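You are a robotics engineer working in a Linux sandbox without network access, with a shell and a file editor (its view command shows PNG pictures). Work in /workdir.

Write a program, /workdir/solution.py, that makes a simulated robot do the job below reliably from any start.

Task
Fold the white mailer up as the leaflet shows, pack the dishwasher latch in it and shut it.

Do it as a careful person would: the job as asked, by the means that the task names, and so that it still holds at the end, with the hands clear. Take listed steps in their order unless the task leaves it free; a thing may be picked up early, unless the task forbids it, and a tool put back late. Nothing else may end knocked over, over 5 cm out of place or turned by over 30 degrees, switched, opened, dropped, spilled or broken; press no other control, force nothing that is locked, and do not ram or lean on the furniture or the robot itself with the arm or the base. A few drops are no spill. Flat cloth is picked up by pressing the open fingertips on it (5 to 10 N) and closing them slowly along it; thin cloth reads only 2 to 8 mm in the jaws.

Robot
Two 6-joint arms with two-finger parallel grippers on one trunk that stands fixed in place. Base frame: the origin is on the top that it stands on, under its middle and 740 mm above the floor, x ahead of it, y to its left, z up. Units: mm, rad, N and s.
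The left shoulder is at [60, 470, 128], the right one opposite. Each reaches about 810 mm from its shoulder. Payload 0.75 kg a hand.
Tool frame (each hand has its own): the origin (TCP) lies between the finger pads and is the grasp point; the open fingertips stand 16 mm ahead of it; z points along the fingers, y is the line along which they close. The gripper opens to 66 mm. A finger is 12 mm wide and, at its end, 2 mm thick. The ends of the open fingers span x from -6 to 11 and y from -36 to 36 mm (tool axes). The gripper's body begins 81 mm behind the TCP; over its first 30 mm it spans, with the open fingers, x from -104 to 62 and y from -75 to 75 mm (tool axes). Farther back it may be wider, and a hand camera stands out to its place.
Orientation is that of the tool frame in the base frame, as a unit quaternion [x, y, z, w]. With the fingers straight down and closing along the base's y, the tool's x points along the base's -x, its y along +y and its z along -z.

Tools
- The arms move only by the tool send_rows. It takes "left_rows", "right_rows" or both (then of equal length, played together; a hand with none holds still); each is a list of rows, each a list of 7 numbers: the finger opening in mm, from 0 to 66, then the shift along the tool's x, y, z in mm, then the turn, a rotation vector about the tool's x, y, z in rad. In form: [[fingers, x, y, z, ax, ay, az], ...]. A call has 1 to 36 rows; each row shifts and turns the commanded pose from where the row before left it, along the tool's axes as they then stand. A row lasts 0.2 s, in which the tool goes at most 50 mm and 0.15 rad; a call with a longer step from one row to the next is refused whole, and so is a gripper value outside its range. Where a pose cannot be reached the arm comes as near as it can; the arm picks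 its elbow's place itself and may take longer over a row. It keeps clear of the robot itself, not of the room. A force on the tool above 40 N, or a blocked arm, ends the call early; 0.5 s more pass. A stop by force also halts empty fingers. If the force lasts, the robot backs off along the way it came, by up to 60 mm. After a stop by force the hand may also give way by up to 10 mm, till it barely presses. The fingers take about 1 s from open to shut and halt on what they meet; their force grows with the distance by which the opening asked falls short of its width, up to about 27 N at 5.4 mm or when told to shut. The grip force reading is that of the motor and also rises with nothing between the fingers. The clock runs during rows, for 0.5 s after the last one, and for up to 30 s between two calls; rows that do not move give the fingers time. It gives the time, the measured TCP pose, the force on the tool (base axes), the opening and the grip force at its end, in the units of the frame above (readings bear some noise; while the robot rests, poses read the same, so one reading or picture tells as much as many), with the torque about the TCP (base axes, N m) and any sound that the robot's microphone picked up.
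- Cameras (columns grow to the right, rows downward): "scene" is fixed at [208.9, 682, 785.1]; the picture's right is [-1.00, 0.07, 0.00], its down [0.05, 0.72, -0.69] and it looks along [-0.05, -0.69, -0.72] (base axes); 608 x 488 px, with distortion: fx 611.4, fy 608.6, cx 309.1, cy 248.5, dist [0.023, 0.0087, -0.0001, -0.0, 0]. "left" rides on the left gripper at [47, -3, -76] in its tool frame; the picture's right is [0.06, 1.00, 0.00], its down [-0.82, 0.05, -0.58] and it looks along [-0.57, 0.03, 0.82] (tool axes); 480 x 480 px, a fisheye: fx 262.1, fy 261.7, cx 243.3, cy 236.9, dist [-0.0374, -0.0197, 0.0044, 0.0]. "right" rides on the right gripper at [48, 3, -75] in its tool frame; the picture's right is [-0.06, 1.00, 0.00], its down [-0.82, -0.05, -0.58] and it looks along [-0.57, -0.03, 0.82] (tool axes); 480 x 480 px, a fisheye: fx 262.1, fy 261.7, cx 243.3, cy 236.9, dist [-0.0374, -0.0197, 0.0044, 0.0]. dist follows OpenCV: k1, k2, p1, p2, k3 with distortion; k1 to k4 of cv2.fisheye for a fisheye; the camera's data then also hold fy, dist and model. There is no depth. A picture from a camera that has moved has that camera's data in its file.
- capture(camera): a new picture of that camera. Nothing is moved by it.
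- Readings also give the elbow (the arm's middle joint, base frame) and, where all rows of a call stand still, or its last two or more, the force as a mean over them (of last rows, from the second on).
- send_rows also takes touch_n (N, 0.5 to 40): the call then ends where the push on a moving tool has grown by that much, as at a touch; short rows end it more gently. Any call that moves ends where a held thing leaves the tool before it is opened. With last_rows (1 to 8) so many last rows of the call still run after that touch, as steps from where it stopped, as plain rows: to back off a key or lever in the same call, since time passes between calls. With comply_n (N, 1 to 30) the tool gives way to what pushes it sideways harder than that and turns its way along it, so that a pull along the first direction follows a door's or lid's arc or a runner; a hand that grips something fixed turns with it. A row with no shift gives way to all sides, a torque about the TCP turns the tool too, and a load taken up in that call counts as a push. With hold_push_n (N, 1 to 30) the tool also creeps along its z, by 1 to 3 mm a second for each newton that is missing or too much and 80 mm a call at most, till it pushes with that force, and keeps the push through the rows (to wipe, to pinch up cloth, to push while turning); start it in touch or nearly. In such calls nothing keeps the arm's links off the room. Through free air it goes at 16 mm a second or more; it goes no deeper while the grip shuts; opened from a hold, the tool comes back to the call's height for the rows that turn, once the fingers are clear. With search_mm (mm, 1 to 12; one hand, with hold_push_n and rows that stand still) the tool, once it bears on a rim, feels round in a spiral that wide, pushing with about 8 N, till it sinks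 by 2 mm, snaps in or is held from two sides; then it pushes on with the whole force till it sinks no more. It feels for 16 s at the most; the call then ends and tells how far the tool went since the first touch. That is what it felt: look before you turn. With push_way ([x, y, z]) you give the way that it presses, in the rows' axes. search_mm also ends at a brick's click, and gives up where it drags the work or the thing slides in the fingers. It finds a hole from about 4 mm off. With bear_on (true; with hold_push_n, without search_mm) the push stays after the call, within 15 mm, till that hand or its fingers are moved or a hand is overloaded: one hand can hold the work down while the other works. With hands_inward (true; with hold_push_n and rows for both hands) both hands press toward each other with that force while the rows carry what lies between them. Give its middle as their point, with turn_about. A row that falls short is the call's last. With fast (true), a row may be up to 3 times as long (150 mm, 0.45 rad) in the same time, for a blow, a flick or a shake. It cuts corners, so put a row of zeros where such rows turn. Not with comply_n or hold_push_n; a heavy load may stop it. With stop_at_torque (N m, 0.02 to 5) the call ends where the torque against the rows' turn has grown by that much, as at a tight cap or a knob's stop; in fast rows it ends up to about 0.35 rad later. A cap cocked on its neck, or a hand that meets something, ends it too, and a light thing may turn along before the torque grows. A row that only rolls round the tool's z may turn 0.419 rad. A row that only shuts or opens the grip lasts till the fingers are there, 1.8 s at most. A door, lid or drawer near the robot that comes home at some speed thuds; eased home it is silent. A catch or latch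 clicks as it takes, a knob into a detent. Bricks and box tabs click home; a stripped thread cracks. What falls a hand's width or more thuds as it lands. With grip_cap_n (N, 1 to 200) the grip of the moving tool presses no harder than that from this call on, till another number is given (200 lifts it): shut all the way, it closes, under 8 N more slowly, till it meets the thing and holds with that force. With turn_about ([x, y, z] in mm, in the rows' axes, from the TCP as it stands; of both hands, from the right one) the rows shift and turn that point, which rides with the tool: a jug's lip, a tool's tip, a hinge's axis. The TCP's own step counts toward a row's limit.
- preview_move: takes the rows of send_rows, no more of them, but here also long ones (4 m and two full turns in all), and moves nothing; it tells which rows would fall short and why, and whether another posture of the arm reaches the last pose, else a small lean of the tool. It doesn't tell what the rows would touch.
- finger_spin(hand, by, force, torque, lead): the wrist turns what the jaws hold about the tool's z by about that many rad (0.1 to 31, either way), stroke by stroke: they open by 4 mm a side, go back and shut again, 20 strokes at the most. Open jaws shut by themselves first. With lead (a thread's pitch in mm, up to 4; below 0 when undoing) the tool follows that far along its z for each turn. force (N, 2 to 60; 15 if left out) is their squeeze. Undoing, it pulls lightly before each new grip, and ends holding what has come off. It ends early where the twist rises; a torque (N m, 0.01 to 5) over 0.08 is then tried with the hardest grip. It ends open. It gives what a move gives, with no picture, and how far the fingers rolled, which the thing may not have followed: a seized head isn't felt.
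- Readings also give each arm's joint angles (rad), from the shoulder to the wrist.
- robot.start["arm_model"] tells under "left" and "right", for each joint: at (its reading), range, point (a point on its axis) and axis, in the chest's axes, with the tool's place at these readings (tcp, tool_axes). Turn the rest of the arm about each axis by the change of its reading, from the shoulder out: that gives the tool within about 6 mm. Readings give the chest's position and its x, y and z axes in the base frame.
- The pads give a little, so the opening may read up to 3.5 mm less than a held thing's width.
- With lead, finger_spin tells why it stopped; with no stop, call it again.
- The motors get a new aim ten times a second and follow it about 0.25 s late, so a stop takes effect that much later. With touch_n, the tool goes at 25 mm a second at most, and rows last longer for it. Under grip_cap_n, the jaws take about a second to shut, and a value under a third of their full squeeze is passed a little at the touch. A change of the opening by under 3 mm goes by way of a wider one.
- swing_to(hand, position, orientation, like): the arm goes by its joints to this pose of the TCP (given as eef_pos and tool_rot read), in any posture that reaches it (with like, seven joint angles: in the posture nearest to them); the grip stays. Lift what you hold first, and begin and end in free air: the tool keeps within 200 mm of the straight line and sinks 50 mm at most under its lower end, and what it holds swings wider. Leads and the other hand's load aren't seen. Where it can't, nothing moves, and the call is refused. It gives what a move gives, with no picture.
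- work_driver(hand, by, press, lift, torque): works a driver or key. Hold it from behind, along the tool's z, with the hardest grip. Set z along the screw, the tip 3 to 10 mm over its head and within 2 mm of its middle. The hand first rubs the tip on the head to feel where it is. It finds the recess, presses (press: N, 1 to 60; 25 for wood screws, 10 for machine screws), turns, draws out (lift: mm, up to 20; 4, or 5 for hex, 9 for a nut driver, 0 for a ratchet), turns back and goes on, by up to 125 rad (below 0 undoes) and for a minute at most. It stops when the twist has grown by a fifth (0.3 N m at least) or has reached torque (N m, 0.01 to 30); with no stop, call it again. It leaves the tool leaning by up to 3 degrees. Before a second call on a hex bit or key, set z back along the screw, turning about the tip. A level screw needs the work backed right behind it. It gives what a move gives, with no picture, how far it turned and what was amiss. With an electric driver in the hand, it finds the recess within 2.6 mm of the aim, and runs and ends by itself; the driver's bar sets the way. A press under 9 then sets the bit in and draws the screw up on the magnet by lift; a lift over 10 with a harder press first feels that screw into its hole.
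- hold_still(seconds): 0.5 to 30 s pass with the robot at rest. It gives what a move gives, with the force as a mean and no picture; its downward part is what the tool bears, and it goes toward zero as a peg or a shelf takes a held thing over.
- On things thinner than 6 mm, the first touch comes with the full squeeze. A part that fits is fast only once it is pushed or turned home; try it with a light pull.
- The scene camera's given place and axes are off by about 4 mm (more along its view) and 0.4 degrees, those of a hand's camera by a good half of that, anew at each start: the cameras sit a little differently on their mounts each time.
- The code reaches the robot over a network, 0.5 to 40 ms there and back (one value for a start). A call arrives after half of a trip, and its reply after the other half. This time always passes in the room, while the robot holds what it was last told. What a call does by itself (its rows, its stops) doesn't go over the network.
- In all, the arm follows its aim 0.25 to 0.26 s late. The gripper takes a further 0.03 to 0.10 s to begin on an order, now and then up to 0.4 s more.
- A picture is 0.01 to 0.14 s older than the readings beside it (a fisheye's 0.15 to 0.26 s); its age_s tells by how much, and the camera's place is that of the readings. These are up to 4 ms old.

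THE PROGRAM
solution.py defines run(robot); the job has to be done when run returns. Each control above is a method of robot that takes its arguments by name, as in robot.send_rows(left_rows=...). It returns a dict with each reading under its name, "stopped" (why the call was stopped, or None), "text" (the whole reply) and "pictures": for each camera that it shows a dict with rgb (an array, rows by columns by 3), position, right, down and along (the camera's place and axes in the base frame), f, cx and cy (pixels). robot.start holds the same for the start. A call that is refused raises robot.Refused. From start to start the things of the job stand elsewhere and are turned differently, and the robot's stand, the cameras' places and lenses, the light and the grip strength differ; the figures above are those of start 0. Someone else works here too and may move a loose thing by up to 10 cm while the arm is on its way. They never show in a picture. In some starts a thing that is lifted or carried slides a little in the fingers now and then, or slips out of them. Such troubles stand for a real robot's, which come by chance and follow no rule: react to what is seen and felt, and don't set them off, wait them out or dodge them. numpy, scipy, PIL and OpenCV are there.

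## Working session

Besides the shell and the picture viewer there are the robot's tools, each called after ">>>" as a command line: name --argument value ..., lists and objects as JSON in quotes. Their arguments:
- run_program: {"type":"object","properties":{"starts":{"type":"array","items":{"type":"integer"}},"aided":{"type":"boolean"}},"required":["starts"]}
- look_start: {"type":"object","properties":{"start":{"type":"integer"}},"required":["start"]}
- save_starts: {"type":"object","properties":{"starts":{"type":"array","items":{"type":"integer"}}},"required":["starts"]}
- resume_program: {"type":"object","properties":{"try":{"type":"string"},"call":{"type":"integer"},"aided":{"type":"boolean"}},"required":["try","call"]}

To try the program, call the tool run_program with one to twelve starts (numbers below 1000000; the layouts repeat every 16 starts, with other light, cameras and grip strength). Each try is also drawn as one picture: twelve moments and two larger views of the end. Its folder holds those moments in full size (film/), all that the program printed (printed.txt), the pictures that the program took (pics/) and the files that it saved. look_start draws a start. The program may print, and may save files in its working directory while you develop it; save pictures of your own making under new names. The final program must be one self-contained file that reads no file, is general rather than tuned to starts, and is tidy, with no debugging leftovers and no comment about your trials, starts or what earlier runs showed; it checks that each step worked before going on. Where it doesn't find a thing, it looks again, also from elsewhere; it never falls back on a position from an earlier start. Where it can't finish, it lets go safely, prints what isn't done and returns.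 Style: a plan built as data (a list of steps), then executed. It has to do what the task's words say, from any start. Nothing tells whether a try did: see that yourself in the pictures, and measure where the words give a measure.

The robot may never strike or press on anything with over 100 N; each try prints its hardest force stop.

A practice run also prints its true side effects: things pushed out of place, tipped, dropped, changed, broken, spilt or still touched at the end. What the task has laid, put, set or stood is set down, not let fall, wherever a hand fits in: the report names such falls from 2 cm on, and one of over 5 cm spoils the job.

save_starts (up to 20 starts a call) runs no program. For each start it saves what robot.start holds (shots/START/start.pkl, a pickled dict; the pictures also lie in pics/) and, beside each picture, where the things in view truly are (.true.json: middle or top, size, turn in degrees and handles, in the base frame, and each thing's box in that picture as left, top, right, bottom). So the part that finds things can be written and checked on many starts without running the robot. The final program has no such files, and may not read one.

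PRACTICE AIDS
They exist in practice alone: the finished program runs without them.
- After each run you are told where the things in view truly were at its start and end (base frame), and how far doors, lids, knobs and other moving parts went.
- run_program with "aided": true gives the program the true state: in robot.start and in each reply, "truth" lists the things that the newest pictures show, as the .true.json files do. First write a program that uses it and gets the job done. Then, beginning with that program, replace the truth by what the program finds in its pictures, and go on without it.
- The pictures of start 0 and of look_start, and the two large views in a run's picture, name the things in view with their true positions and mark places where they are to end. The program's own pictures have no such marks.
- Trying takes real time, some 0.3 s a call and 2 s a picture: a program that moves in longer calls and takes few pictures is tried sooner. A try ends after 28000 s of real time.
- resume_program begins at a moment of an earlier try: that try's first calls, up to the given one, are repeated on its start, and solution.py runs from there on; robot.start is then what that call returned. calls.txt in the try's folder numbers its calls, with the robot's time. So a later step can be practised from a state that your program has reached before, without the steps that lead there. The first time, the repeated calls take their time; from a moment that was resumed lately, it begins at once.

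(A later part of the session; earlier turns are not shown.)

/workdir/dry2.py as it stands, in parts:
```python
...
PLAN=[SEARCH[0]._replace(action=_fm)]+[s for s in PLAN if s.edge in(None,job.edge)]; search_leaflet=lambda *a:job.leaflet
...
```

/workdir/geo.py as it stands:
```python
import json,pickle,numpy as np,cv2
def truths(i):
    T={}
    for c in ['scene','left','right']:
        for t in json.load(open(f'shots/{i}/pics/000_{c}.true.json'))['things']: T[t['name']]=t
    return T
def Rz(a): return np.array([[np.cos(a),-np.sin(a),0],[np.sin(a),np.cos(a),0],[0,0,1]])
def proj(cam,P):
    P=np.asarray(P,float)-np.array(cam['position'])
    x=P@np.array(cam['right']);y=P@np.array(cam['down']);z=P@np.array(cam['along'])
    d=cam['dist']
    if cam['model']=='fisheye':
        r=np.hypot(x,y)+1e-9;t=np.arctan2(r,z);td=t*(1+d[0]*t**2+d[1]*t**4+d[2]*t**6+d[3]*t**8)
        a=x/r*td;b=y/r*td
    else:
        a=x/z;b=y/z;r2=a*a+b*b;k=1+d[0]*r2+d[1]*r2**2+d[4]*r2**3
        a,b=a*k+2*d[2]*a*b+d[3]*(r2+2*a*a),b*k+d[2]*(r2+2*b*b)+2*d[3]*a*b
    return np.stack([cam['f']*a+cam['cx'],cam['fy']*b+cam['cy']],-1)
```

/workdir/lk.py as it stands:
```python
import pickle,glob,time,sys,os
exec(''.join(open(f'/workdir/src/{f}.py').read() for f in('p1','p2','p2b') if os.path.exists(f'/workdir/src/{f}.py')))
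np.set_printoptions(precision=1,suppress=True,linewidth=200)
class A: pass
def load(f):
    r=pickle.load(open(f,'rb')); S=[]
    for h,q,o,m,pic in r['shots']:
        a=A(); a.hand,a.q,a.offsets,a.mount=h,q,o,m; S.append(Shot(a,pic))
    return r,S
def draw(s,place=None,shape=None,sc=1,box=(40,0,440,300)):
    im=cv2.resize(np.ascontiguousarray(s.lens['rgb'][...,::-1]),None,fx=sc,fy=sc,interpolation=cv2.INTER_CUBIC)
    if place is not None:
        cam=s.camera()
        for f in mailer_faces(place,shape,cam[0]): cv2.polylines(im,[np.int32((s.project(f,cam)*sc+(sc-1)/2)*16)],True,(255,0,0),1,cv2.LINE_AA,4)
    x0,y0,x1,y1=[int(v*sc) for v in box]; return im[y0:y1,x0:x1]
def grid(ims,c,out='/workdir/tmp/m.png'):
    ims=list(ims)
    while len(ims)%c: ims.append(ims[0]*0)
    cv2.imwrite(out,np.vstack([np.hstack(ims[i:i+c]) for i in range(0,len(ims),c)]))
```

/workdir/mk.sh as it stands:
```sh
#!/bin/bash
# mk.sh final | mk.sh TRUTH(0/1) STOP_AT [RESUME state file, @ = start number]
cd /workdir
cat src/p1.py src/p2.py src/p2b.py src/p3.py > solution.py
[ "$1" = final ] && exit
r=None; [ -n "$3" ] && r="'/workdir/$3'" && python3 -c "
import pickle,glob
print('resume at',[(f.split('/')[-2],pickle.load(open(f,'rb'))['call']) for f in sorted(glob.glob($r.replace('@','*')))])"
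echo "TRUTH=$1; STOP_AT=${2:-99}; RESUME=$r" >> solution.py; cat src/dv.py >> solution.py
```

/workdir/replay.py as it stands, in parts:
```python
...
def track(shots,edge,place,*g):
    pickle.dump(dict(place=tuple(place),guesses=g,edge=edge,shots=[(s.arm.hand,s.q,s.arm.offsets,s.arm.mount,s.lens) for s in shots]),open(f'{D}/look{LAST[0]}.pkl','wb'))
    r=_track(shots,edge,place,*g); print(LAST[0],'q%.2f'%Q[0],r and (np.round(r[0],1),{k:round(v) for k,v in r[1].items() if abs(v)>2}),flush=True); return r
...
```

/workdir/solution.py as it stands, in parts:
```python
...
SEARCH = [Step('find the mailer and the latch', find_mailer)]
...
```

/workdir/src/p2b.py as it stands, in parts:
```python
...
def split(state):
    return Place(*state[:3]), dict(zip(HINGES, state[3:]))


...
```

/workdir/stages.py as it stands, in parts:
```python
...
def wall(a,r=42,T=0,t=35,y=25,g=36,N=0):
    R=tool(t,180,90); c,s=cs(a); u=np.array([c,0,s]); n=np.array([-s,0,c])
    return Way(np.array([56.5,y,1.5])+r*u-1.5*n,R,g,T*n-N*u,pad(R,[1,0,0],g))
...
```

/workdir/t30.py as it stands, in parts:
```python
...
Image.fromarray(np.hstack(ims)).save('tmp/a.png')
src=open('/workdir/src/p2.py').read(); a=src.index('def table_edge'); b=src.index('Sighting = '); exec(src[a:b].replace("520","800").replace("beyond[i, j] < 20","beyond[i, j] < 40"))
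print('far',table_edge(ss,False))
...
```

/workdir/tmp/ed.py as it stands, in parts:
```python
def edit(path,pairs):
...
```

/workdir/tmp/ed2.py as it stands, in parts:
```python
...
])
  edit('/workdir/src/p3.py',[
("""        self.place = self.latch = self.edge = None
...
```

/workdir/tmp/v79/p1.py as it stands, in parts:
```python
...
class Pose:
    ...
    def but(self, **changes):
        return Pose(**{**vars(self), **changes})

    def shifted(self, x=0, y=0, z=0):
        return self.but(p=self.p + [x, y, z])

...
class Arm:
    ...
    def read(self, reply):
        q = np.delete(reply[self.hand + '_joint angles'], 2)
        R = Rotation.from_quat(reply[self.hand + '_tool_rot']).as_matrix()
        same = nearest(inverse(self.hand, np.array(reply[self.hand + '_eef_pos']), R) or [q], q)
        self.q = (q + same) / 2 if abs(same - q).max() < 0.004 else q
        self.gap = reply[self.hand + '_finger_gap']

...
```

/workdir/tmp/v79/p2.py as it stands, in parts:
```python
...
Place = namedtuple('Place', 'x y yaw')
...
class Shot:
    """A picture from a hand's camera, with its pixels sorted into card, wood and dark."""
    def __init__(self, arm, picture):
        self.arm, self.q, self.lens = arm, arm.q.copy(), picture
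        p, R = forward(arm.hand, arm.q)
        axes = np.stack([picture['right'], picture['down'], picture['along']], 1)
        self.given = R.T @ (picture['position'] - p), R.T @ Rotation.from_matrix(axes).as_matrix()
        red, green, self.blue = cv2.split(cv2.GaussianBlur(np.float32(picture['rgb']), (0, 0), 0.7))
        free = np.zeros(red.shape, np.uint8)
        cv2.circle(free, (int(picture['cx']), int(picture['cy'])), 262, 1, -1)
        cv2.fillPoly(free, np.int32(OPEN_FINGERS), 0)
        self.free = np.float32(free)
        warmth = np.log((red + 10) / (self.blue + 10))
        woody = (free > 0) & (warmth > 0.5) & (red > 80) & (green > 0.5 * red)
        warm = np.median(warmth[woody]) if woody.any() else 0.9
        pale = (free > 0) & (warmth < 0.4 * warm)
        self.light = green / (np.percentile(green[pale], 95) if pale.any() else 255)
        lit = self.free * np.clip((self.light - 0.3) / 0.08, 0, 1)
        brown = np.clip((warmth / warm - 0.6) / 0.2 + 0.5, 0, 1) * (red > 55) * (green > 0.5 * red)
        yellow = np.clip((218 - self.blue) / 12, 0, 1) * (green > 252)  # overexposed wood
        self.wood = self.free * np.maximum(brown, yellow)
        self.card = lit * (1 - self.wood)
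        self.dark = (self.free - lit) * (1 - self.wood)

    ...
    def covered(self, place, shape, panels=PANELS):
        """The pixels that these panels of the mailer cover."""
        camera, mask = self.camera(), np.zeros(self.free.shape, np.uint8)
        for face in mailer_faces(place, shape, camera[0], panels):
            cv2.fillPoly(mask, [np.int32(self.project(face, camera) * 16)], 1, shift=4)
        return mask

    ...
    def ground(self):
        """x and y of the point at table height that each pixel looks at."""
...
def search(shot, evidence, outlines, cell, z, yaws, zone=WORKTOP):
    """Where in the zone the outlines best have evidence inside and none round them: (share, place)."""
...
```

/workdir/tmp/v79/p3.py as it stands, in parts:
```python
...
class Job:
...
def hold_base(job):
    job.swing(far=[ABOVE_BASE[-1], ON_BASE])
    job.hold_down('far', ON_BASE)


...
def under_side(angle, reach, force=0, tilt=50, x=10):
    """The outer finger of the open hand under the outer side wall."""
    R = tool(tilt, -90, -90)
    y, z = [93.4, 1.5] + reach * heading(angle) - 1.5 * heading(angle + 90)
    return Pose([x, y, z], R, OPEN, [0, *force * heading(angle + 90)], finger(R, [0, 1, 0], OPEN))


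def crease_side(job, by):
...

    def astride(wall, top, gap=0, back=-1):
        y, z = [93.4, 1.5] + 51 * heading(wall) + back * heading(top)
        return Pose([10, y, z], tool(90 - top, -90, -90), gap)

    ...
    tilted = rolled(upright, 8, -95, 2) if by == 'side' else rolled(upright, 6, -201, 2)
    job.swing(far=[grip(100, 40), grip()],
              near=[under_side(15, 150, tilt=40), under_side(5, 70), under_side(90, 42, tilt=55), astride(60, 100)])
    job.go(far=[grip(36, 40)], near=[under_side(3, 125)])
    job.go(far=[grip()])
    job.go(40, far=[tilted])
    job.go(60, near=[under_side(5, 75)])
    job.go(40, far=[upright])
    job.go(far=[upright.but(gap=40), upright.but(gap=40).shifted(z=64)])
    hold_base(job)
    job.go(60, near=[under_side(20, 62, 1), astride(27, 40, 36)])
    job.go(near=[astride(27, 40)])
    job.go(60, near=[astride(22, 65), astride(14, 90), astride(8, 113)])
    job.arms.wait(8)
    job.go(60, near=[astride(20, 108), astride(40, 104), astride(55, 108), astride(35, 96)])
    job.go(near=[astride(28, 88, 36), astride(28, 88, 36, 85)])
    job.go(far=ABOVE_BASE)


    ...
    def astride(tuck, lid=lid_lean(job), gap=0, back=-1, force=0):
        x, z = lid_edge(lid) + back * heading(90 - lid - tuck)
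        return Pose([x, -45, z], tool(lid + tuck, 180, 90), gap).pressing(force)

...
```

```bash
cd /workdir && cat > t41.py <<'E'
from lk import *
import collections
F=sorted(glob.glob('runs/07[238]*/look*.pkl'))+sorted(glob.glob('runs/080*/look*.pkl'))+sorted(glob.glob('runs/075*/look*.pkl'))
by=collections.defaultdict(list)
for f in F: by[f.split('/')[1]].append(f)
fing=np.zeros((480,480),np.uint8); cv2.fillPoly(fing,np.int32([[(40,250),(130,215),(135,240),(80,380),(40,330)],[(440,250),(350,215),(345,240),(400,380),(440,330)]]),1)
for k,fs in by.items():
    f=fs[min(8,len(fs)-1)]; r,S=load(f); out=k[:3]+' %4s '%k[9:]
    for s in S:
        place,shape=(r['true'][0],{**r['guesses'][0],**r['true'][1]}) if r.get('true') and r['true'][0] is not None else (r['place'],r['guesses'][0])
        m=s.covered(place,shape); x,y=s.ground()
        red,g,b=cv2.split(cv2.GaussianBlur(np.float32(s.lens['rgb']),(0,0),.7)); w=np.log((red+10)/(b+10))
        card=(cv2.erode(m,np.ones((11,11)))>0)&(s.free>0); wood=(cv2.dilate(m,np.ones((21,21)))==0)&(s.free>0)&(x>60)&(x<r['edge']-20)&(abs(y)<330)
        fw=np.log((red[fing>0].mean()+0)/(b[fing>0].mean()+0))
        out+=' | card '+' '.join('%5.2f'%v for v in np.percentile(w[card],[10,50,90,98]))+' wood '+' '.join('%.2f'%v for v in np.percentile(w[wood],[5,50]))+' f %5.2f'%fw
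    print(out)
E
python3 t41.py
```

```text
072   32  | card  0.01  0.04  0.11  0.12 wood 0.59 0.65 f  0.20 | card  0.06  0.12  0.14  0.18 wood 0.45 0.59 f  0.16
072   33  | card  0.14  0.17  0.23  0.24 wood 0.71 0.78 f  0.31 | card  0.13  0.20  0.23  0.37 wood 0.56 0.65 f  0.20
072   34  | card  0.16  0.21  0.29  0.31 wood 0.77 0.83 f  0.47 | card  0.14  0.30  0.34  0.42 wood 0.62 0.74 f  0.43
072   35  | card  0.04  0.09  0.15  0.16 wood 0.62 0.70 f  0.32 | card  0.01  0.16  0.20  0.31 wood 0.44 0.60 f  0.30
072   37  | card  0.06  0.08  0.16  0.17 wood 0.62 0.68 f  0.22 | card  0.06  0.15  0.18  0.19 wood 0.48 0.61 f  0.18
072   38  | card  0.09  0.15  0.22  0.24 wood 0.69 0.76 f  0.31 | card  0.02  0.18  0.22  0.23 wood 0.50 0.65 f  0.22
072   39  | card  0.01  0.05  0.12  0.14 wood 0.57 0.65 f  0.19 | card  0.05  0.12  0.15  0.17 wood 0.46 0.61 f  0.14
072   40  | card  0.00  0.06  0.13  0.15 wood 0.59 0.65 f  0.17 | card -0.00  0.15  0.18  0.20 wood 0.44 0.64 f  0.16
072   41  | card  0.11  0.21  0.29  0.31 wood 0.73 0.83 f  0.44 | card  0.17  0.28  0.32  0.35 wood 0.62 0.74 f  0.48
072   43  | card  0.11  0.17  0.23  0.25 wood 0.70 0.78 f  0.43 | card  0.05  0.16  0.19  0.20 wood 0.48 0.60 f  0.30
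072   44  | card -0.00  0.09  0.19  0.21 wood 0.64 0.71 f  0.24 | card -0.03  0.15  0.17  0.20 wood 0.51 0.68 f  0.16
072   47  | card  0.09  0.16  0.22  0.25 wood 0.68 0.76 f  0.31 | card  0.05  0.13  0.16  0.17 wood 0.46 0.61 f  0.15
073   48  | card  0.10  0.17  0.24  0.27 wood 0.70 0.78 f  0.37 | card  0.15  0.23  0.25  0.27 wood 0.55 0.71 f  0.27
073   49  | card  0.08  0.16  0.24  0.25 wood 0.69 0.77 f  0.31 | card  0.03  0.16  0.20  0.26 wood 0.50 0.65 f  0.19
073   51  | card  0.02  0.06  0.13  0.14 wood 0.59 0.67 f  0.29 | card  0.05  0.15  0.18  0.30 wood 0.48 0.60 f  0.27
073   53  | card  0.03  0.09  0.16  0.17 wood 0.61 0.69 f  0.22 | card  0.09  0.18  0.21  0.22 wood 0.50 0.62 f  0.21
073   54  | card  0.12  0.16  0.22  0.25 wood 0.69 0.77 f  0.32 | card  0.08  0.22  0.25  0.27 wood 0.54 0.70 f  0.26
073   55  | card  0.10  0.14  0.20  0.22 wood 0.66 0.74 f  0.29 | card  0.09  0.16  0.19  0.20 wood 0.49 0.67 f  0.20
073   56  | card -0.02 -0.01  0.00  0.01 wood 0.53 0.59 f  0.09 | card  0.00  0.02  0.06  0.08 wood 0.54 0.64 f  0.11
073   58  | card  0.11  0.16  0.23  0.24 wood 0.70 0.81 f  0.49 | card  0.18  0.22  0.25  0.34 wood 0.59 0.71 f  0.40
073   59  | card  0.08  0.12  0.17  0.19 wood 0.63 0.72 f  0.35 | card  0.04  0.11  0.13  0.15 wood 0.45 0.55 f  0.23
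073   61  | card  0.06  0.07  0.14  0.15 wood 0.32 0.65 f  0.31 | card  0.05  0.11  0.15  0.16 wood 0.44 0.56 f  0.21
073   62  | card  0.01  0.05  0.12  0.14 wood 0.56 0.65 f  0.28 | card  0.02  0.17  0.20  0.22 wood 0.48 0.61 f  0.30
073   63  | card  0.04  0.18  0.25  0.29 wood 0.71 0.79 f  0.37 | card  0.01  0.22  0.24  0.27 wood 0.45 0.63 f  0.26
078  100  | card  0.00  0.08  0.19  0.25 wood 0.54 0.68 f  0.28 | card -0.00  0.11  0.20  0.22 wood 0.53 0.72 f  0.31
078  101  | card  0.12  0.16  0.24  0.26 wood 0.70 0.77 f  0.31 | card  0.00  0.16  0.19  0.20 wood 0.41 0.57 f  0.17
078  102  | card  0.03  0.04  0.11  0.12 wood 0.55 0.64 f  0.15 | card -0.00  0.11  0.14  0.15 wood 0.36 0.51 f  0.11
078  103  | card  0.01  0.15  0.22  0.25 wood 0.68 0.76 f  0.31 | card  0.10  0.18  0.21  0.23 wood 0.52 0.66 f  0.21
078  104  | card -0.00  0.08  0.18  0.20 wood 0.63 0.70 f  0.23 | card  0.06  0.28  0.31  0.33 wood 0.61 0.77 f  0.31
078  109  | card  0.04  0.07  0.14  0.16 wood 0.26 0.66 f  0.29 | card  0.03  0.10  0.13  0.15 wood 0.43 0.53 f  0.23
078    4  | card  0.00  0.12  0.30  0.40 wood 0.62 0.78 f  0.40 | card -0.04  0.11  0.22  0.24 wood 0.47 0.72 f  0.34
078   84  | card  0.10  0.13  0.19  0.23 wood 0.74 0.82 f  0.40 | card -0.00  0.00  0.11  0.28 wood 0.53 0.72 f  0.44
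078   92  | card  0.06  0.10  0.16  0.17 wood 0.61 0.68 f  0.20 | card  0.07  0.16  0.18  0.20 wood 0.56 0.67 f  0.16
078   97  | card  0.11  0.15  0.21  0.23 wood 0.67 0.75 f  0.29 | card  0.13  0.20  0.24  0.30 wood 0.57 0.73 f  0.22
078   98  | card  0.06  0.18  0.26  0.27 wood 0.71 0.79 f  0.38 | card  0.01  0.21  0.25  0.31 wood 0.51 0.62 f  0.32
078   99  | card -0.00  0.03  0.08  0.10 wood 0.54 0.62 f  0.25 | card  0.05  0.14  0.17  0.26 wood 0.46 0.59 f  0.28
080  121  | card  0.06  0.09  0.15  0.18 wood 0.60 0.69 f  0.32 | card  0.14  0.19  0.23  0.25 wood 0.55 0.66 f  0.32
080  122  | card  0.06  0.08  0.12  0.13 wood 0.58 0.68 f  0.36 | card  0.08  0.14  0.15  0.20 wood 0.47 0.57 f  0.28
080  125  | card  0.05  0.17  0.47  0.53 wood 0.51 0.69 f  0.45 | card  0.36  0.47  0.51  0.57 wood 0.83 0.92 f  0.60
075   92  | card  0.06  0.10  0.16  0.17 wood 0.60 0.68 f  0.19 | card  0.03  0.16  0.18  0.20 wood 0.54 0.67 f  0.15
```

```bash
cd /workdir && cat > t42.py <<'E'
import glob,re,numpy as np,sys
for f in sorted(glob.glob(sys.argv[1]+'*/log.txt')):
    t=open(f).read(); out=f.split('/')[1]
    for side,sg in(('left',1),('right',-1)):
        m=re.search(r'-- \d+ crease the %s wall.*?\n(.*?)\n--'%side,t,re.S)
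        if not m: continue
        L=[l for l in m[1].split('\n') if ' go ' in l]
        P=[np.array(re.findall(r' \((-?\d+) (-?\d+) (-?\d+)\)',l)[-1],float) for l in L]
        if len(P)<12: continue
        a=np.radians(P[0][2]); ey=np.array([-np.sin(a),np.cos(a)])*sg; k='+' if sg>0 else '-'
        g=lambda l,n:(re.search(r' '+n+re.escape(k)+r'(-?\d+)',l) or [0,'0'])[1]
        i=[j for j,l in enumerate(L) if re.search(r'n\(.*?\)g[0-4]\.\d',l)]
        out+=' | '+' '.join('%2.0f'%((p-P[0])[:2]@ey) for p in P[2:])+' : '+' '.join(f"{g(L[j],'O')}/{g(L[j],'T')}/{g(L[j],'I')}" for j in i[:2]+[-1])
    print(out)
E
python3 t42.py 'runs/07[38]'; cat > t43.py <<'E'
import glob,cv2,numpy as np,re,collections
OF=[[*rim,(240,440),(240,480),(rim[0][0],480)] for rim in([(0,205),(130,175),(178,168),(178,225),(118,400),(100,415)],[(480,205),(350,175),(312,168),(312,225),(368,400),(385,415)])]
free=np.zeros((480,480),np.uint8); cv2.circle(free,(243,237),262,1,-1); cv2.fillPoly(free,np.int32(OF),0)
R={}
for d in sorted(glob.glob('runs/07[2-9]*')+glob.glob('runs/080*')):
    n=d.split('start')[1]
    for h in('left','right'):
        fs=sorted(glob.glob(f'{d}/pics/*_{h}.png'))[::3]
        if len(fs)<5: continue
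        v=[]
        for f in fs:
            b,g,r=cv2.split(cv2.GaussianBlur(np.float32(cv2.imread(f)),(0,0),.7)); w=np.log((r+10)/(b+10))[(free>0)&(r>80)&(g>.5*r)]
            v.append(np.percentile(w,90))
        R[n+h[0]]=np.percentile(v,[0,50,100])
o=sorted(R,key=lambda k:R[k][1]); print(len(o))
for k in o[:8]+o[len(o)//2:len(o)//2+2]+o[-10:]: print(k,R[k].round(2))
print('lowest',sorted((round(v[0],2),k) for k,v in R.items())[:8])
E
python3 t43.py
```

```text
073_start48 |  0 -1  2 -1 -2 -2 -2 -2 -2 -2 -2 -4 : 18/16/6 4/102/5 16/60/0 | -3 -3 -1 -2 -2 -2 -2 -2 -2 -3 -3 -4 : 21/11/8 5/98/10 27/57/0
073_start49 | -0 -0  2 -1 -2 -1 -1 -1 -1 -1 -1 -1 : 23/14/3 11/90/11 19/55/0 | -0 -0  3  2  1  0  0  0  0 -0 -0 -1 : 22/15/4 8/88/14 17/56/0
073_start51 | -1 -1  0 -4 -4 -4 -4 -4 -4 -5 -5 -6 : 19/12/9 4/95/12 14/56/0 | -2 -3 -1 -0 -1 -1 -1 -1 -1 -1 -1 -3 : 21/13/6 3/104/6 16/60/0
073_start53 |  1  1  2 -0 -0 -0 -0 -0 -0 -0 -0 -1 : 22/18/3 10/96/6 17/57/0 | -4 -4 -3 -3 -4 -4 -4 -4 -5 -5 -5 -7 : 20/11/8 3/99/9 26/58/0
073_start54 |  1  1  2 -2 -2 -2 -2 -2 -2 -2 -2 -4 : 20/14/7 4/103/6 15/60/0 | -3 -3 -1 -2 -2 -3 -3 -3 -3 -3 -3 -4 : 20/12/8 3/101/8 28/59/0
073_start55 |  1  0  2 -1 -1 -1 -1 -2 -2 -2 -2 -4 : 22/14/5 6/101/5 16/59/0 | -2 -3  0 -0 -1 -0 -0 -0 -0 -0 -0 -1 : 22/14/3 7/102/4 18/59/0
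073_start56
073_start58 | -0 -1  1 -2 -3 -4 -4 -4 -4 -5 -5 -6 : 19/11/10 3/90/17 14/52/6
073_start59 | -0 -1 -1 -4 -4 -4 -4 -4 -4 -4 -4 -6 : 20/10/10 3/93/14 14/54/0 | -2 -2 -1  1 -0 -0 -0 -0 -0 -0 -0 -3 : 23/11/6 6/100/6 17/59/0
073_start61 |  0 -0  2 -1 -1 -1 -1 -1 -1 -2 -2 -4 : 20/12/8 4/98/10 14/58/0 | -2 -3 -0 -1 -1 -2 -2 -2 -2 -3 -3 -4 : 20/13/6 4/102/5 16/60/0
073_start62 | -2 -1 -0 -2 -2 -2 -2 -2 -2 -2 -3 -5 : 18/13/8 4/101/7 14/59/0 | -3 -3 -2 -1 -1 -1 -1 -1 -2 -2 -2 -4 : 22/15/4 12/89/12 19/54/0
073_start63 |  0 -1 -0 -4 -4 -4 -4 -4 -4 -4 -4 -5 : 20/14/6 6/102/6 16/59/0 | -2 -3 -0  0 -0 -0 -0 -0 -0 -0 -0 -1 : 24/13/4 10/89/14 18/55/0
078_start100 | -0 -0  2 -1 -3 -3 -3 -3 -3 -3 -3 -5 : 21/15/4 12/91/10 18/55/0 | -2 -2  1  1  0  0  0  0  0  0 -1 -2 : 22/15/4 11/91/11 18/55/0
078_start101 | -0 -1  2 -0 -0 -0 -0 -0 -0 -0 -0 -1 : 22/16/3 11/91/10 17/55/0 | -1 -2 -0 -0 -0 -0 -0 -0 -0 -1 -1 -4 : 22/13/4 7/101/4 18/59/0
078_start102 | -0 -0 -0 -2 -2 -2 -2 -2 -3 -4 -4 -6 : 20/14/6 5/102/6 16/60/0 | -4 -4 -2 -3 -3 -4 -4 -4 -4 -4 -4 -7 : 21/9/9 3/93/14 26/55/0
078_start103 |  0  0  0 -2 -3 -2 -2 -2 -2 -2 -2 -4 : 21/14/6 6/101/6 16/59/0 | -3 -4 -2 -3 -3 -4 -4 -4 -4 -4 -4 -4 : 20/14/7 4/103/6 16/60/0
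078_start104 |  0  0  2 -0 -0 -1 -1 -1 -1 -1 -1 -3 : 20/15/6 5/102/5 16/59/0 | -3 -4 -1 -1 -1 -1 -1 -1 -1 -2 -2 -3 : 21/12/7 6/99/8 17/58/0
078_start109 | -1 -2  0 -3 -3 -3 -3 -3 -3 -4 -4 -4 : 20/15/6 6/101/5 16/60/0 | -4 -4 -0 -0 -1 -1 -1 -1 -1 -1 -1 -4 : 21/13/6 4/103/6 17/60/0
078_start4 | -2 -2  0 -2 -3 -2 -2 -2 -2 -3 -3 -4 : 21/14/6 6/101/6 16/59/0 | -1 -2  0  0 -0 -0 -0 -0 -0 -1 -1 -2 : 22/14/4 8/101/4 19/58/0
078_start84
078_start92 |  0  0  2 -2 -3 -3 -3 -3 -3 -3 -3 -4 : 19/16/5 6/102/4 17/60/0 | -1 -1 -0  0 -1 -1 -1 -1 -1 -1 -1 -2 : 21/14/6 5/103/5 17/60/0
078_start97 |  0 -0  2 -1 -2 -2 -2 -2 -2 -2 -2 -3 : 23/14/4 11/95/6 18/56/0 | -1 -2  1  1  0  0  0  0  0  0  0 -3 : 20/16/4 9/88/15 17/55/0
078_start98 | -0 -0  1 -4 -4 -4 -4 -4 -4 -4 -4 -5 : 18/15/8 5/101/6 16/59/0 | -1 -1  1  1 -0 -0 -0 -0 -0 -0 -0 -1 : 21/15/5 5/104/5 16/61/0
078_start99 |  2  1  2 -1 -2 -2 -2 -2 -3 -3 -4 -5 : 20/11/9 5/96/11 15/56/0 | -4 -4 -1 -1 -2 -1 -1 -1 -1 -2 -2 -3 : 21/15/4 8/99/5 17/58/0
149
84r [0.31 0.54 0.77]
78l [0.54 0.62 0.64]
67r [0.54 0.65 0.69]
56l [0.13 0.65 0.67]
107l [0.61 0.66 0.68]
107r [0.56 0.66 0.69]
99l [0.62 0.67 0.7 ]
102r [0.58 0.68 0.71]
129r [0.64 0.76 0.78]
59l [0.7  0.76 0.78]
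106r [0.77 0.88 0.92]
34l [0.78 0.88 0.91]
41l [0.81 0.88 0.91]
132r [0.65 0.88 0.9 ]
95l [0.8  0.88 0.91]
41r [0.67 0.88 0.91]
118l [0.82 0.88 0.92]
34r [0.66 0.89 0.91]
115r [0.79 0.92 0.95]
125r [0.73 1.07 1.08]
lowest [(np.float64(0.13), '56l'), (np.float64(0.2), '40l'), (np.float64(0.22), '92l'), (np.float64(0.23), '108l'), (np.float64(0.26), '104l'), (np.float64(0.27), '44l'), (np.float64(0.28), '76l'), (np.float64(0.29), '120l')]
```

```bash
cd /workdir && python3 - <<'E'
import sys; sys.path.insert(0,'tmp')
from ed import edit
edit('src/p2.py',[("""        woody = (free > 0) & (warmth > 0.5) & (red > 80) & (green > 0.5 * red)
""","""        coloured = (free > 0) & (red > 80) & (green > 0.5 * red)
        coolest, warmest = np.percentile(warmth[coloured], [10, 90]) if coloured.any() else (0, 0)
        warmth -= np.float32(min(0, coolest) + max(0, warmest - 0.85))  # takes out a strong colour cast
        woody = coloured & (warmth > 0.5)
""")])
edit('src/p3.py',[("""    job.go(far=[upright.but(gap=40), upright.but(gap=40).shifted(z=64)])
    hold_base(job)
    job.go(60, near=[under_side(20, 62, 1), astride(27, 40, 36)])
    job.go(near=[astride(27, 40)])
""","""    job.go(60, near=[under_side(20, 62, 1), astride(27, 40, 36)])
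    job.go(near=[astride(27, 40)])
    # Only now may the far hand let go: a loose blank slides down the finger, and the wrong hinge is gripped.
    job.go(far=[upright.but(gap=40), upright.but(gap=40).shifted(z=64)])
    hold_base(job)
"""),("def astride(wall, top, gap=0, back=-1):\n        y, z = [93.4, 1.5]","def astride(wall, top, gap=0, back=0):\n        y, z = [93.4, 1.5]")])
E
cat > t44.py <<'E'
from lk import *
sh=lambda s:' '.join(f'{k}={v:.0f}' for k,v in s.items() if abs(v)>4)
def go(f,gain=None):
    r=pickle.load(open(f,'rb')); S=[]
    for i,(h,q,o,m,pic) in enumerate(r['shots']):
        a=A(); a.hand,a.q,a.offsets,a.mount=h,q,o,m
        if gain and i==1: pic=dict(pic,rgb=np.uint8(np.clip(pic['rgb']*np.array(gain),0,255)))
        S.append(Shot(a,pic))
    x=track(S,r['edge'],Place(*r['place']),*r['guesses']); print(f[5:],gain or '',x and (np.round(x[0],1),sh(x[1])),flush=True)
if sys.argv[1]=='a':
    for n in (177,272,301,307,312): go(f'runs/080_start125/look{n}.pkl')
    for f in sorted(glob.glob('runs/072_start34/look*.pkl'))[4:12:2]: go(f); print('    true',sh(pickle.load(open(f,'rb'))['true'][1]))
else:
    for g in (None,(.85,1,1.17),(1.2,1,.8),(1,.8,1),(.6,.6,.6)):
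        for n in (295,324): go(f'runs/080_start122/look{n}.pkl',g)
E
python3 t44.py a > tmp/a.txt & python3 t44.py b; wait; cat tmp/a.txt; cat dry2.py | head -40
```

```text
080_start122/look295.pkl  (array([ 213.5, -115. ,  -24.8]), 'front=79 back=82 front ear+=73 back ear+=88 front ear-=-11')
080_start122/look324.pkl  (array([ 209.4, -123.1,  -24.8]), 'front=80 back=80 front ear+=74 back ear+=88 outer+=12 top+=56 front ear-=-11')
080_start122/look295.pkl (0.85, 1, 1.17) (array([ 213.8, -114.9,  -24.8]), 'front=79 back=82 front ear+=74 back ear+=88 front ear-=-11')
080_start122/look324.pkl (0.85, 1, 1.17) (array([ 209.4, -123.4,  -24.8]), 'front=81 back=80 front ear+=75 back ear+=88 outer+=15 top+=52 front ear-=-11')
080_start122/look295.pkl (1.2, 1, 0.8) (array([ 213.3, -114.8,  -24.9]), 'front=79 back=82 front ear+=74 back ear+=88 front ear-=-11')
080_start122/look324.pkl (1.2, 1, 0.8) (array([ 209.4, -122.8,  -24.8]), 'front=81 back=80 front ear+=74 back ear+=88 outer+=10 top+=59 front ear-=-11')
080_start122/look295.pkl (1, 0.8, 1) (array([ 213.5, -115. ,  -24.8]), 'front=79 back=82 front ear+=74 back ear+=88 front ear-=-11')
080_start122/look324.pkl (1, 0.8, 1) (array([ 209.4, -123.1,  -24.8]), 'front=80 back=80 front ear+=74 back ear+=88 outer+=12 top+=56 front ear-=-11')
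080_start122/look295.pkl (0.6, 0.6, 0.6) (array([ 213.5, -114.9,  -24.8]), 'front=79 back=82 front ear+=73 back ear+=88 front ear-=-11')
080_start122/look324.pkl (0.6, 0.6, 0.6) (array([ 209.4, -123.1,  -24.8]), 'front=80 back=80 front ear+=74 back ear+=88 outer+=12 top+=56 front ear-=-11')
080_start125/look177.pkl  (array([ 290.1, -171.8,   -1.2]), 'front=86 front ear+=-12 front ear-=-11')
080_start125/look272.pkl  (array([ 214.3, -111.5,  -25. ]), 'front=80 back=82 front ear+=93 back ear+=90 front ear-=29')
080_start125/look301.pkl  (array([ 214.3, -112.9,  -25.3]), 'front=86 back=80 front ear+=93 back ear+=90 outer+=15 top+=61 front ear-=29')
080_start125/look307.pkl  (array([ 213.6, -112.9,  -25.2]), 'front=85 back=80 front ear+=93 back ear+=90 outer+=14 top+=63 front ear-=29 wing-=4')
080_start125/look312.pkl  (array([ 214. , -112.9,  -25.6]), 'front=86 back=80 front ear+=93 back ear+=90 outer+=16 top+=60 front ear-=29')
072_start34/look208.pkl  (array([ 215. , -110.6,  -24.9]), 'front=84 back=80 front ear+=-5 front ear-=-7')
    true front=84 front ear-=-7 back=79 front ear+=-7
072_start34/look260.pkl  (array([ 214.7, -114.4,  -25.2]), 'front=84 back=80 front ear+=93 back ear+=90 outer+=16 top+=61 front ear-=-7')
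    true front=85 front ear-=-7 back=79 front ear+=93 outer+=17 top+=58 back ear+=90
072_start34/look296.pkl  (array([ 215.6, -114.8,  -25.6]), 'front=84 back=83 front ear+=90 back ear+=90 outer+=88 top+=90 inner+=90 front ear-=-7 wing-=5')
    true front=85 front ear-=-7 back=84 front ear+=89 outer+=89 top+=87 back ear+=89 inner+=92
072_start34/look336.pkl  (array([223.7,  -2.2,  25. ]), 'front=87 back=87 front ear+=90 back ear+=90 outer+=88 top+=90 inner+=89 front ear-=80 back ear-=95 wing-=5')
    true front=85 front ear-=75 back=88 back ear-=91 front ear+=89 outer+=89 top+=86 back ear+=90 wing-=6 inner+=93
"""dry2.py START [edge]: the plan against a kinematic fake robot"""
import sys,pickle,os,numpy as np,coll,model
from geo import truths
exec(''.join(open(f'/workdir/src/{f}.py').read() for f in('p1','p2','p3')))
JOINT_GIVE=JOINT_GIVE*0
def _grid(p):
    a,b=p.min(0),p.max(0); g=np.stack(np.meshgrid(*[np.linspace(a[i]+.01,b[i]-.01,int((b[i]-a[i])/6)+2) for i in(0,1)]),-1).reshape(-1,2); g=g[model.inside(p,g)]; return np.c_[g,np.full(len(g),1.5)]
GRID={n:_grid(p.outline) for n,p in PANELS.items()}
LOW=[]
class Fake:
    class Refused(Exception): pass
    def __init__(s,i):
        s.start=pickle.load(open(f'/workdir/shots/{i}/start.pkl','rb')); s.r=dict(s.start,text='',heard='click'); s.n=0; s.tag=''
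        s.q={h:np.delete(s.r[h+'_joint angles'],2) for h in SIDE}; s.cmd={h:forward(h,s.q[h]) for h in SIDE}; s.shape=None
    def set(s,h,near=None):
        sol=inverse(h,*s.cmd[h])
        if not sol: print(s.tag,'cmd out of reach',h,s.cmd[h][0]); return
        q=nearest(sol,s.q[h] if near is None else near); q=q+slack(h,q)[0]; s.q[h]=q; p,R=forward(h,q)
        s.r[h+'_eef_pos']=p.tolist(); s.r[h+'_tool_rot']=Rotation.from_matrix(R).as_quat().tolist(); s.r[h+'_joint angles']=np.insert(q,2,0).tolist()
    def check(s,out,hands,card):
        def note(k,v,lim):
            if v[0]<lim: out[k]=min(out.get(k,(99,)),v)
        a={h:(*forward(h,s.q[h]),s.r[h+'_finger_gap']) for h in SIDE}; note('hands',coll.hands(*a['left'],*a['right']),10)
        for h in hands:
            p,R,g=a[h]; _,_,names,B=coll.cl(g); note(h[0]+' table',coll.table(p,R,g),5)
            pole=np.array([[-.27*z,0,z] for z in range(0,500,15)]); d=(coll.sdf((pole-p)@R,B).min(1)-np.where(pole[:,2]<110,55,30)); note(h[0]+' pole',(d.min(),'@%d'%pole[d.argmin(),2]),15)
            if not card:
                note(h[0]+' sing',(abs(np.degrees(s.q[h][4])),''),10); note(h[0]+' limit',(np.degrees(leeway(s.q[h])),str(np.minimum(s.q[h]-LIMITS[:,0],LIMITS[:,1]-s.q[h]).argmin())),6)
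                P=coll.cl(g)[0]@R.T+p; LOW.extend((s.tag,*x) for x in P[P[:,2]<28][::7]); continue
            F=panel_frames(job.place,s.shape or job.shape)
            for n,P in GRID.items():
                Q=(P@F[n][1].T+F[n][0]-p)@R; Q=Q[np.linalg.norm(Q-[0,0,-60],axis=1)<200]
                if len(Q): d=coll.sdf(Q,B).min(0)-1.5; note(h[0]+' '+n,(d.min(),names[d.argmin()]),15)
    def tell(s,kind,out):
        if out: print(f'  {s.tag} {kind} {s.n}:','; '.join(f'{k} {v[1]} {v[0]:.0f}' for k,v in out.items()))
    def send_rows(s,**kw):
        s.n+=1; out={}; hands=[h for h in SIDE if h+'_rows' in kw]
        for i in range(len(kw[hands[0]+'_rows'])):
            for h in hands:
                r=kw[h+'_rows'][i]; assert np.linalg.norm(r[1:4])<=50 and np.linalg.norm(r[4:])<=.15,r
```

```bash
cd /workdir && timeout 250 python3 dry2.py 9 366 2>&1 | grep -iE "crease the (left|right)|error|fail|not done|packed" | cut -c1-230; ./mk.sh 0 21; python3 -c "
exec(open('solution.py').read())
print([(i,s.title) for i,s in enumerate(SEARCH+PLAN)][13:23])"
```

```text
[(13, 'fold the left ears in'), (14, 'crease the left wall'), (15, 'roll the left wall over'), (16, 'lock the left wall'), (17, 'turn the right side to the hands'), (18, 'fold the right ears in'), (19, 'crease the right wall'), (20, 'roll the right wall over'), (21, 'lock the right wall'), (22, 'fold the right wing in')]
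```

```bash
cd /workdir && sed -n 40,80p dry2.py; timeout 250 python3 dry2.py 9 366 > tmp/dry.txt 2>&1; wc tmp/dry.txt; grep -E "^ +1[49] |crease" tmp/dry.txt | cut -c1-230 | head -40; tail -3 tmp/dry.txt | cut -c1-200
```

```text
                r=kw[h+'_rows'][i]; assert np.linalg.norm(r[1:4])<=50 and np.linalg.norm(r[4:])<=.15,r
                p,R=s.cmd[h]; s.cmd[h]=(p+R@r[1:4],R@rot(r[4:])); s.set(h); s.r[h+'_finger_gap']=r[0]
            if i%2: s.check(out,hands,False); 'pack' in s.tag and s.check(out,hands,True)
        s.tell('rows',out); return dict(s.r)
    def swing_to(s,hand,position,orientation,like):
        s.n+=1; q0=s.q[hand]; s.cmd[hand]=(np.array(position),Rotation.from_quat(orientation).as_matrix()); s.set(hand,np.delete(like,2)); q1=s.q[hand]; out={}
        a,b=forward(hand,q0)[0],forward(hand,q1)[0]
        for f in np.linspace(0,1,14)[1:]:
            s.q[hand]=q0+f*(q1-q0); s.check(out,[hand],True); p=forward(hand,s.q[hand])[0]
            if min(a[2],b[2])-p[2]>45: out['sinks']=(min(a[2],b[2])-p[2],'')
            t=np.clip((p-a)@(b-a)/((b-a)@(b-a)+1e-9),0,1)
            if np.linalg.norm(a+t*(b-a)-p)>180: out['wide']=(np.linalg.norm(a+t*(b-a)-p),'')
        s.tell(f'SWING {hand[0]}',out); return dict(s.r)
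    def hold_still(s,seconds): s.n+=1; return dict(s.r)
i=int(sys.argv[1]); f=Fake(i); T=truths(i); job=Job(f); m,l=T['white mailer'],T['dishwasher latch']
job.place=Place(*m['centre'][:2],m['yaw']%360-90); job.latch=Place(*l['centre'][:2],(l['yaw']+135)%180-135); job.edge_x=float(sys.argv[2]); job.edge='near' if job.edge_x<0 else 'far'; job.leaflet=Place(459,30,-16) if job.edge_x<0 else None; job.places=[job.place]; job.series=[[]]
require=lambda c,t:None if c or not('reach' in t or 'limit' in t or 'no view' in t) else (_ for _ in()).throw(Failed(t))
Job.shots=lambda job,*h:[_S()]; latch_on_table=lambda job,s,near=None:job.latch; latch_in_box=lambda job:job.latch is None; track=lambda shots,edge,place,e,b:(place,e)
N=[0]
def add_sightings(job,shots): N[0]+=1; return np.zeros(1)
def _fm(job): survey(job,0); calibration_series(job,CALIBRATION_VIEWS)
PLAN=[SEARCH[0]._replace(action=_fm)]+[s for s in PLAN if s.edge in(None,job.edge)]; search_leaflet=lambda *a:job.leaflet
class _S: covered=lambda *a:0
_look=Job.look
def _lk(job,*a):
    f.shape=job.expected; _look(job,*a); f.shape=None
Job.look=_lk
last=int(sys.argv[3]) if len(sys.argv)>3 else 99
for k,step in enumerate(PLAN[:last]):
    f.tag=f'{k} {step.action.__name__}'; N[0]=0
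    try: perform(job,step)
    except Failed as e: print('FAIL',f.tag,e)
    if N[0]: print(' ',f.tag,N[0],'views')
print('dry done',f.n,'calls'); pickle.dump(LOW,open('/workdir/tmp/low.pkl','wb'))
  8  64 328 tmp/dry.txt
  9 crease_side rows 163: r limit 5 4
  9 crease_side rows 166: r limit 5 3
  20 pack_latch rows 349: l lid rail 13
  20 pack_latch rows 350: l base finger1_0 2; l front finger1_7 2; l lid rail 10; l wing- block 14
dry done 385 calls
```

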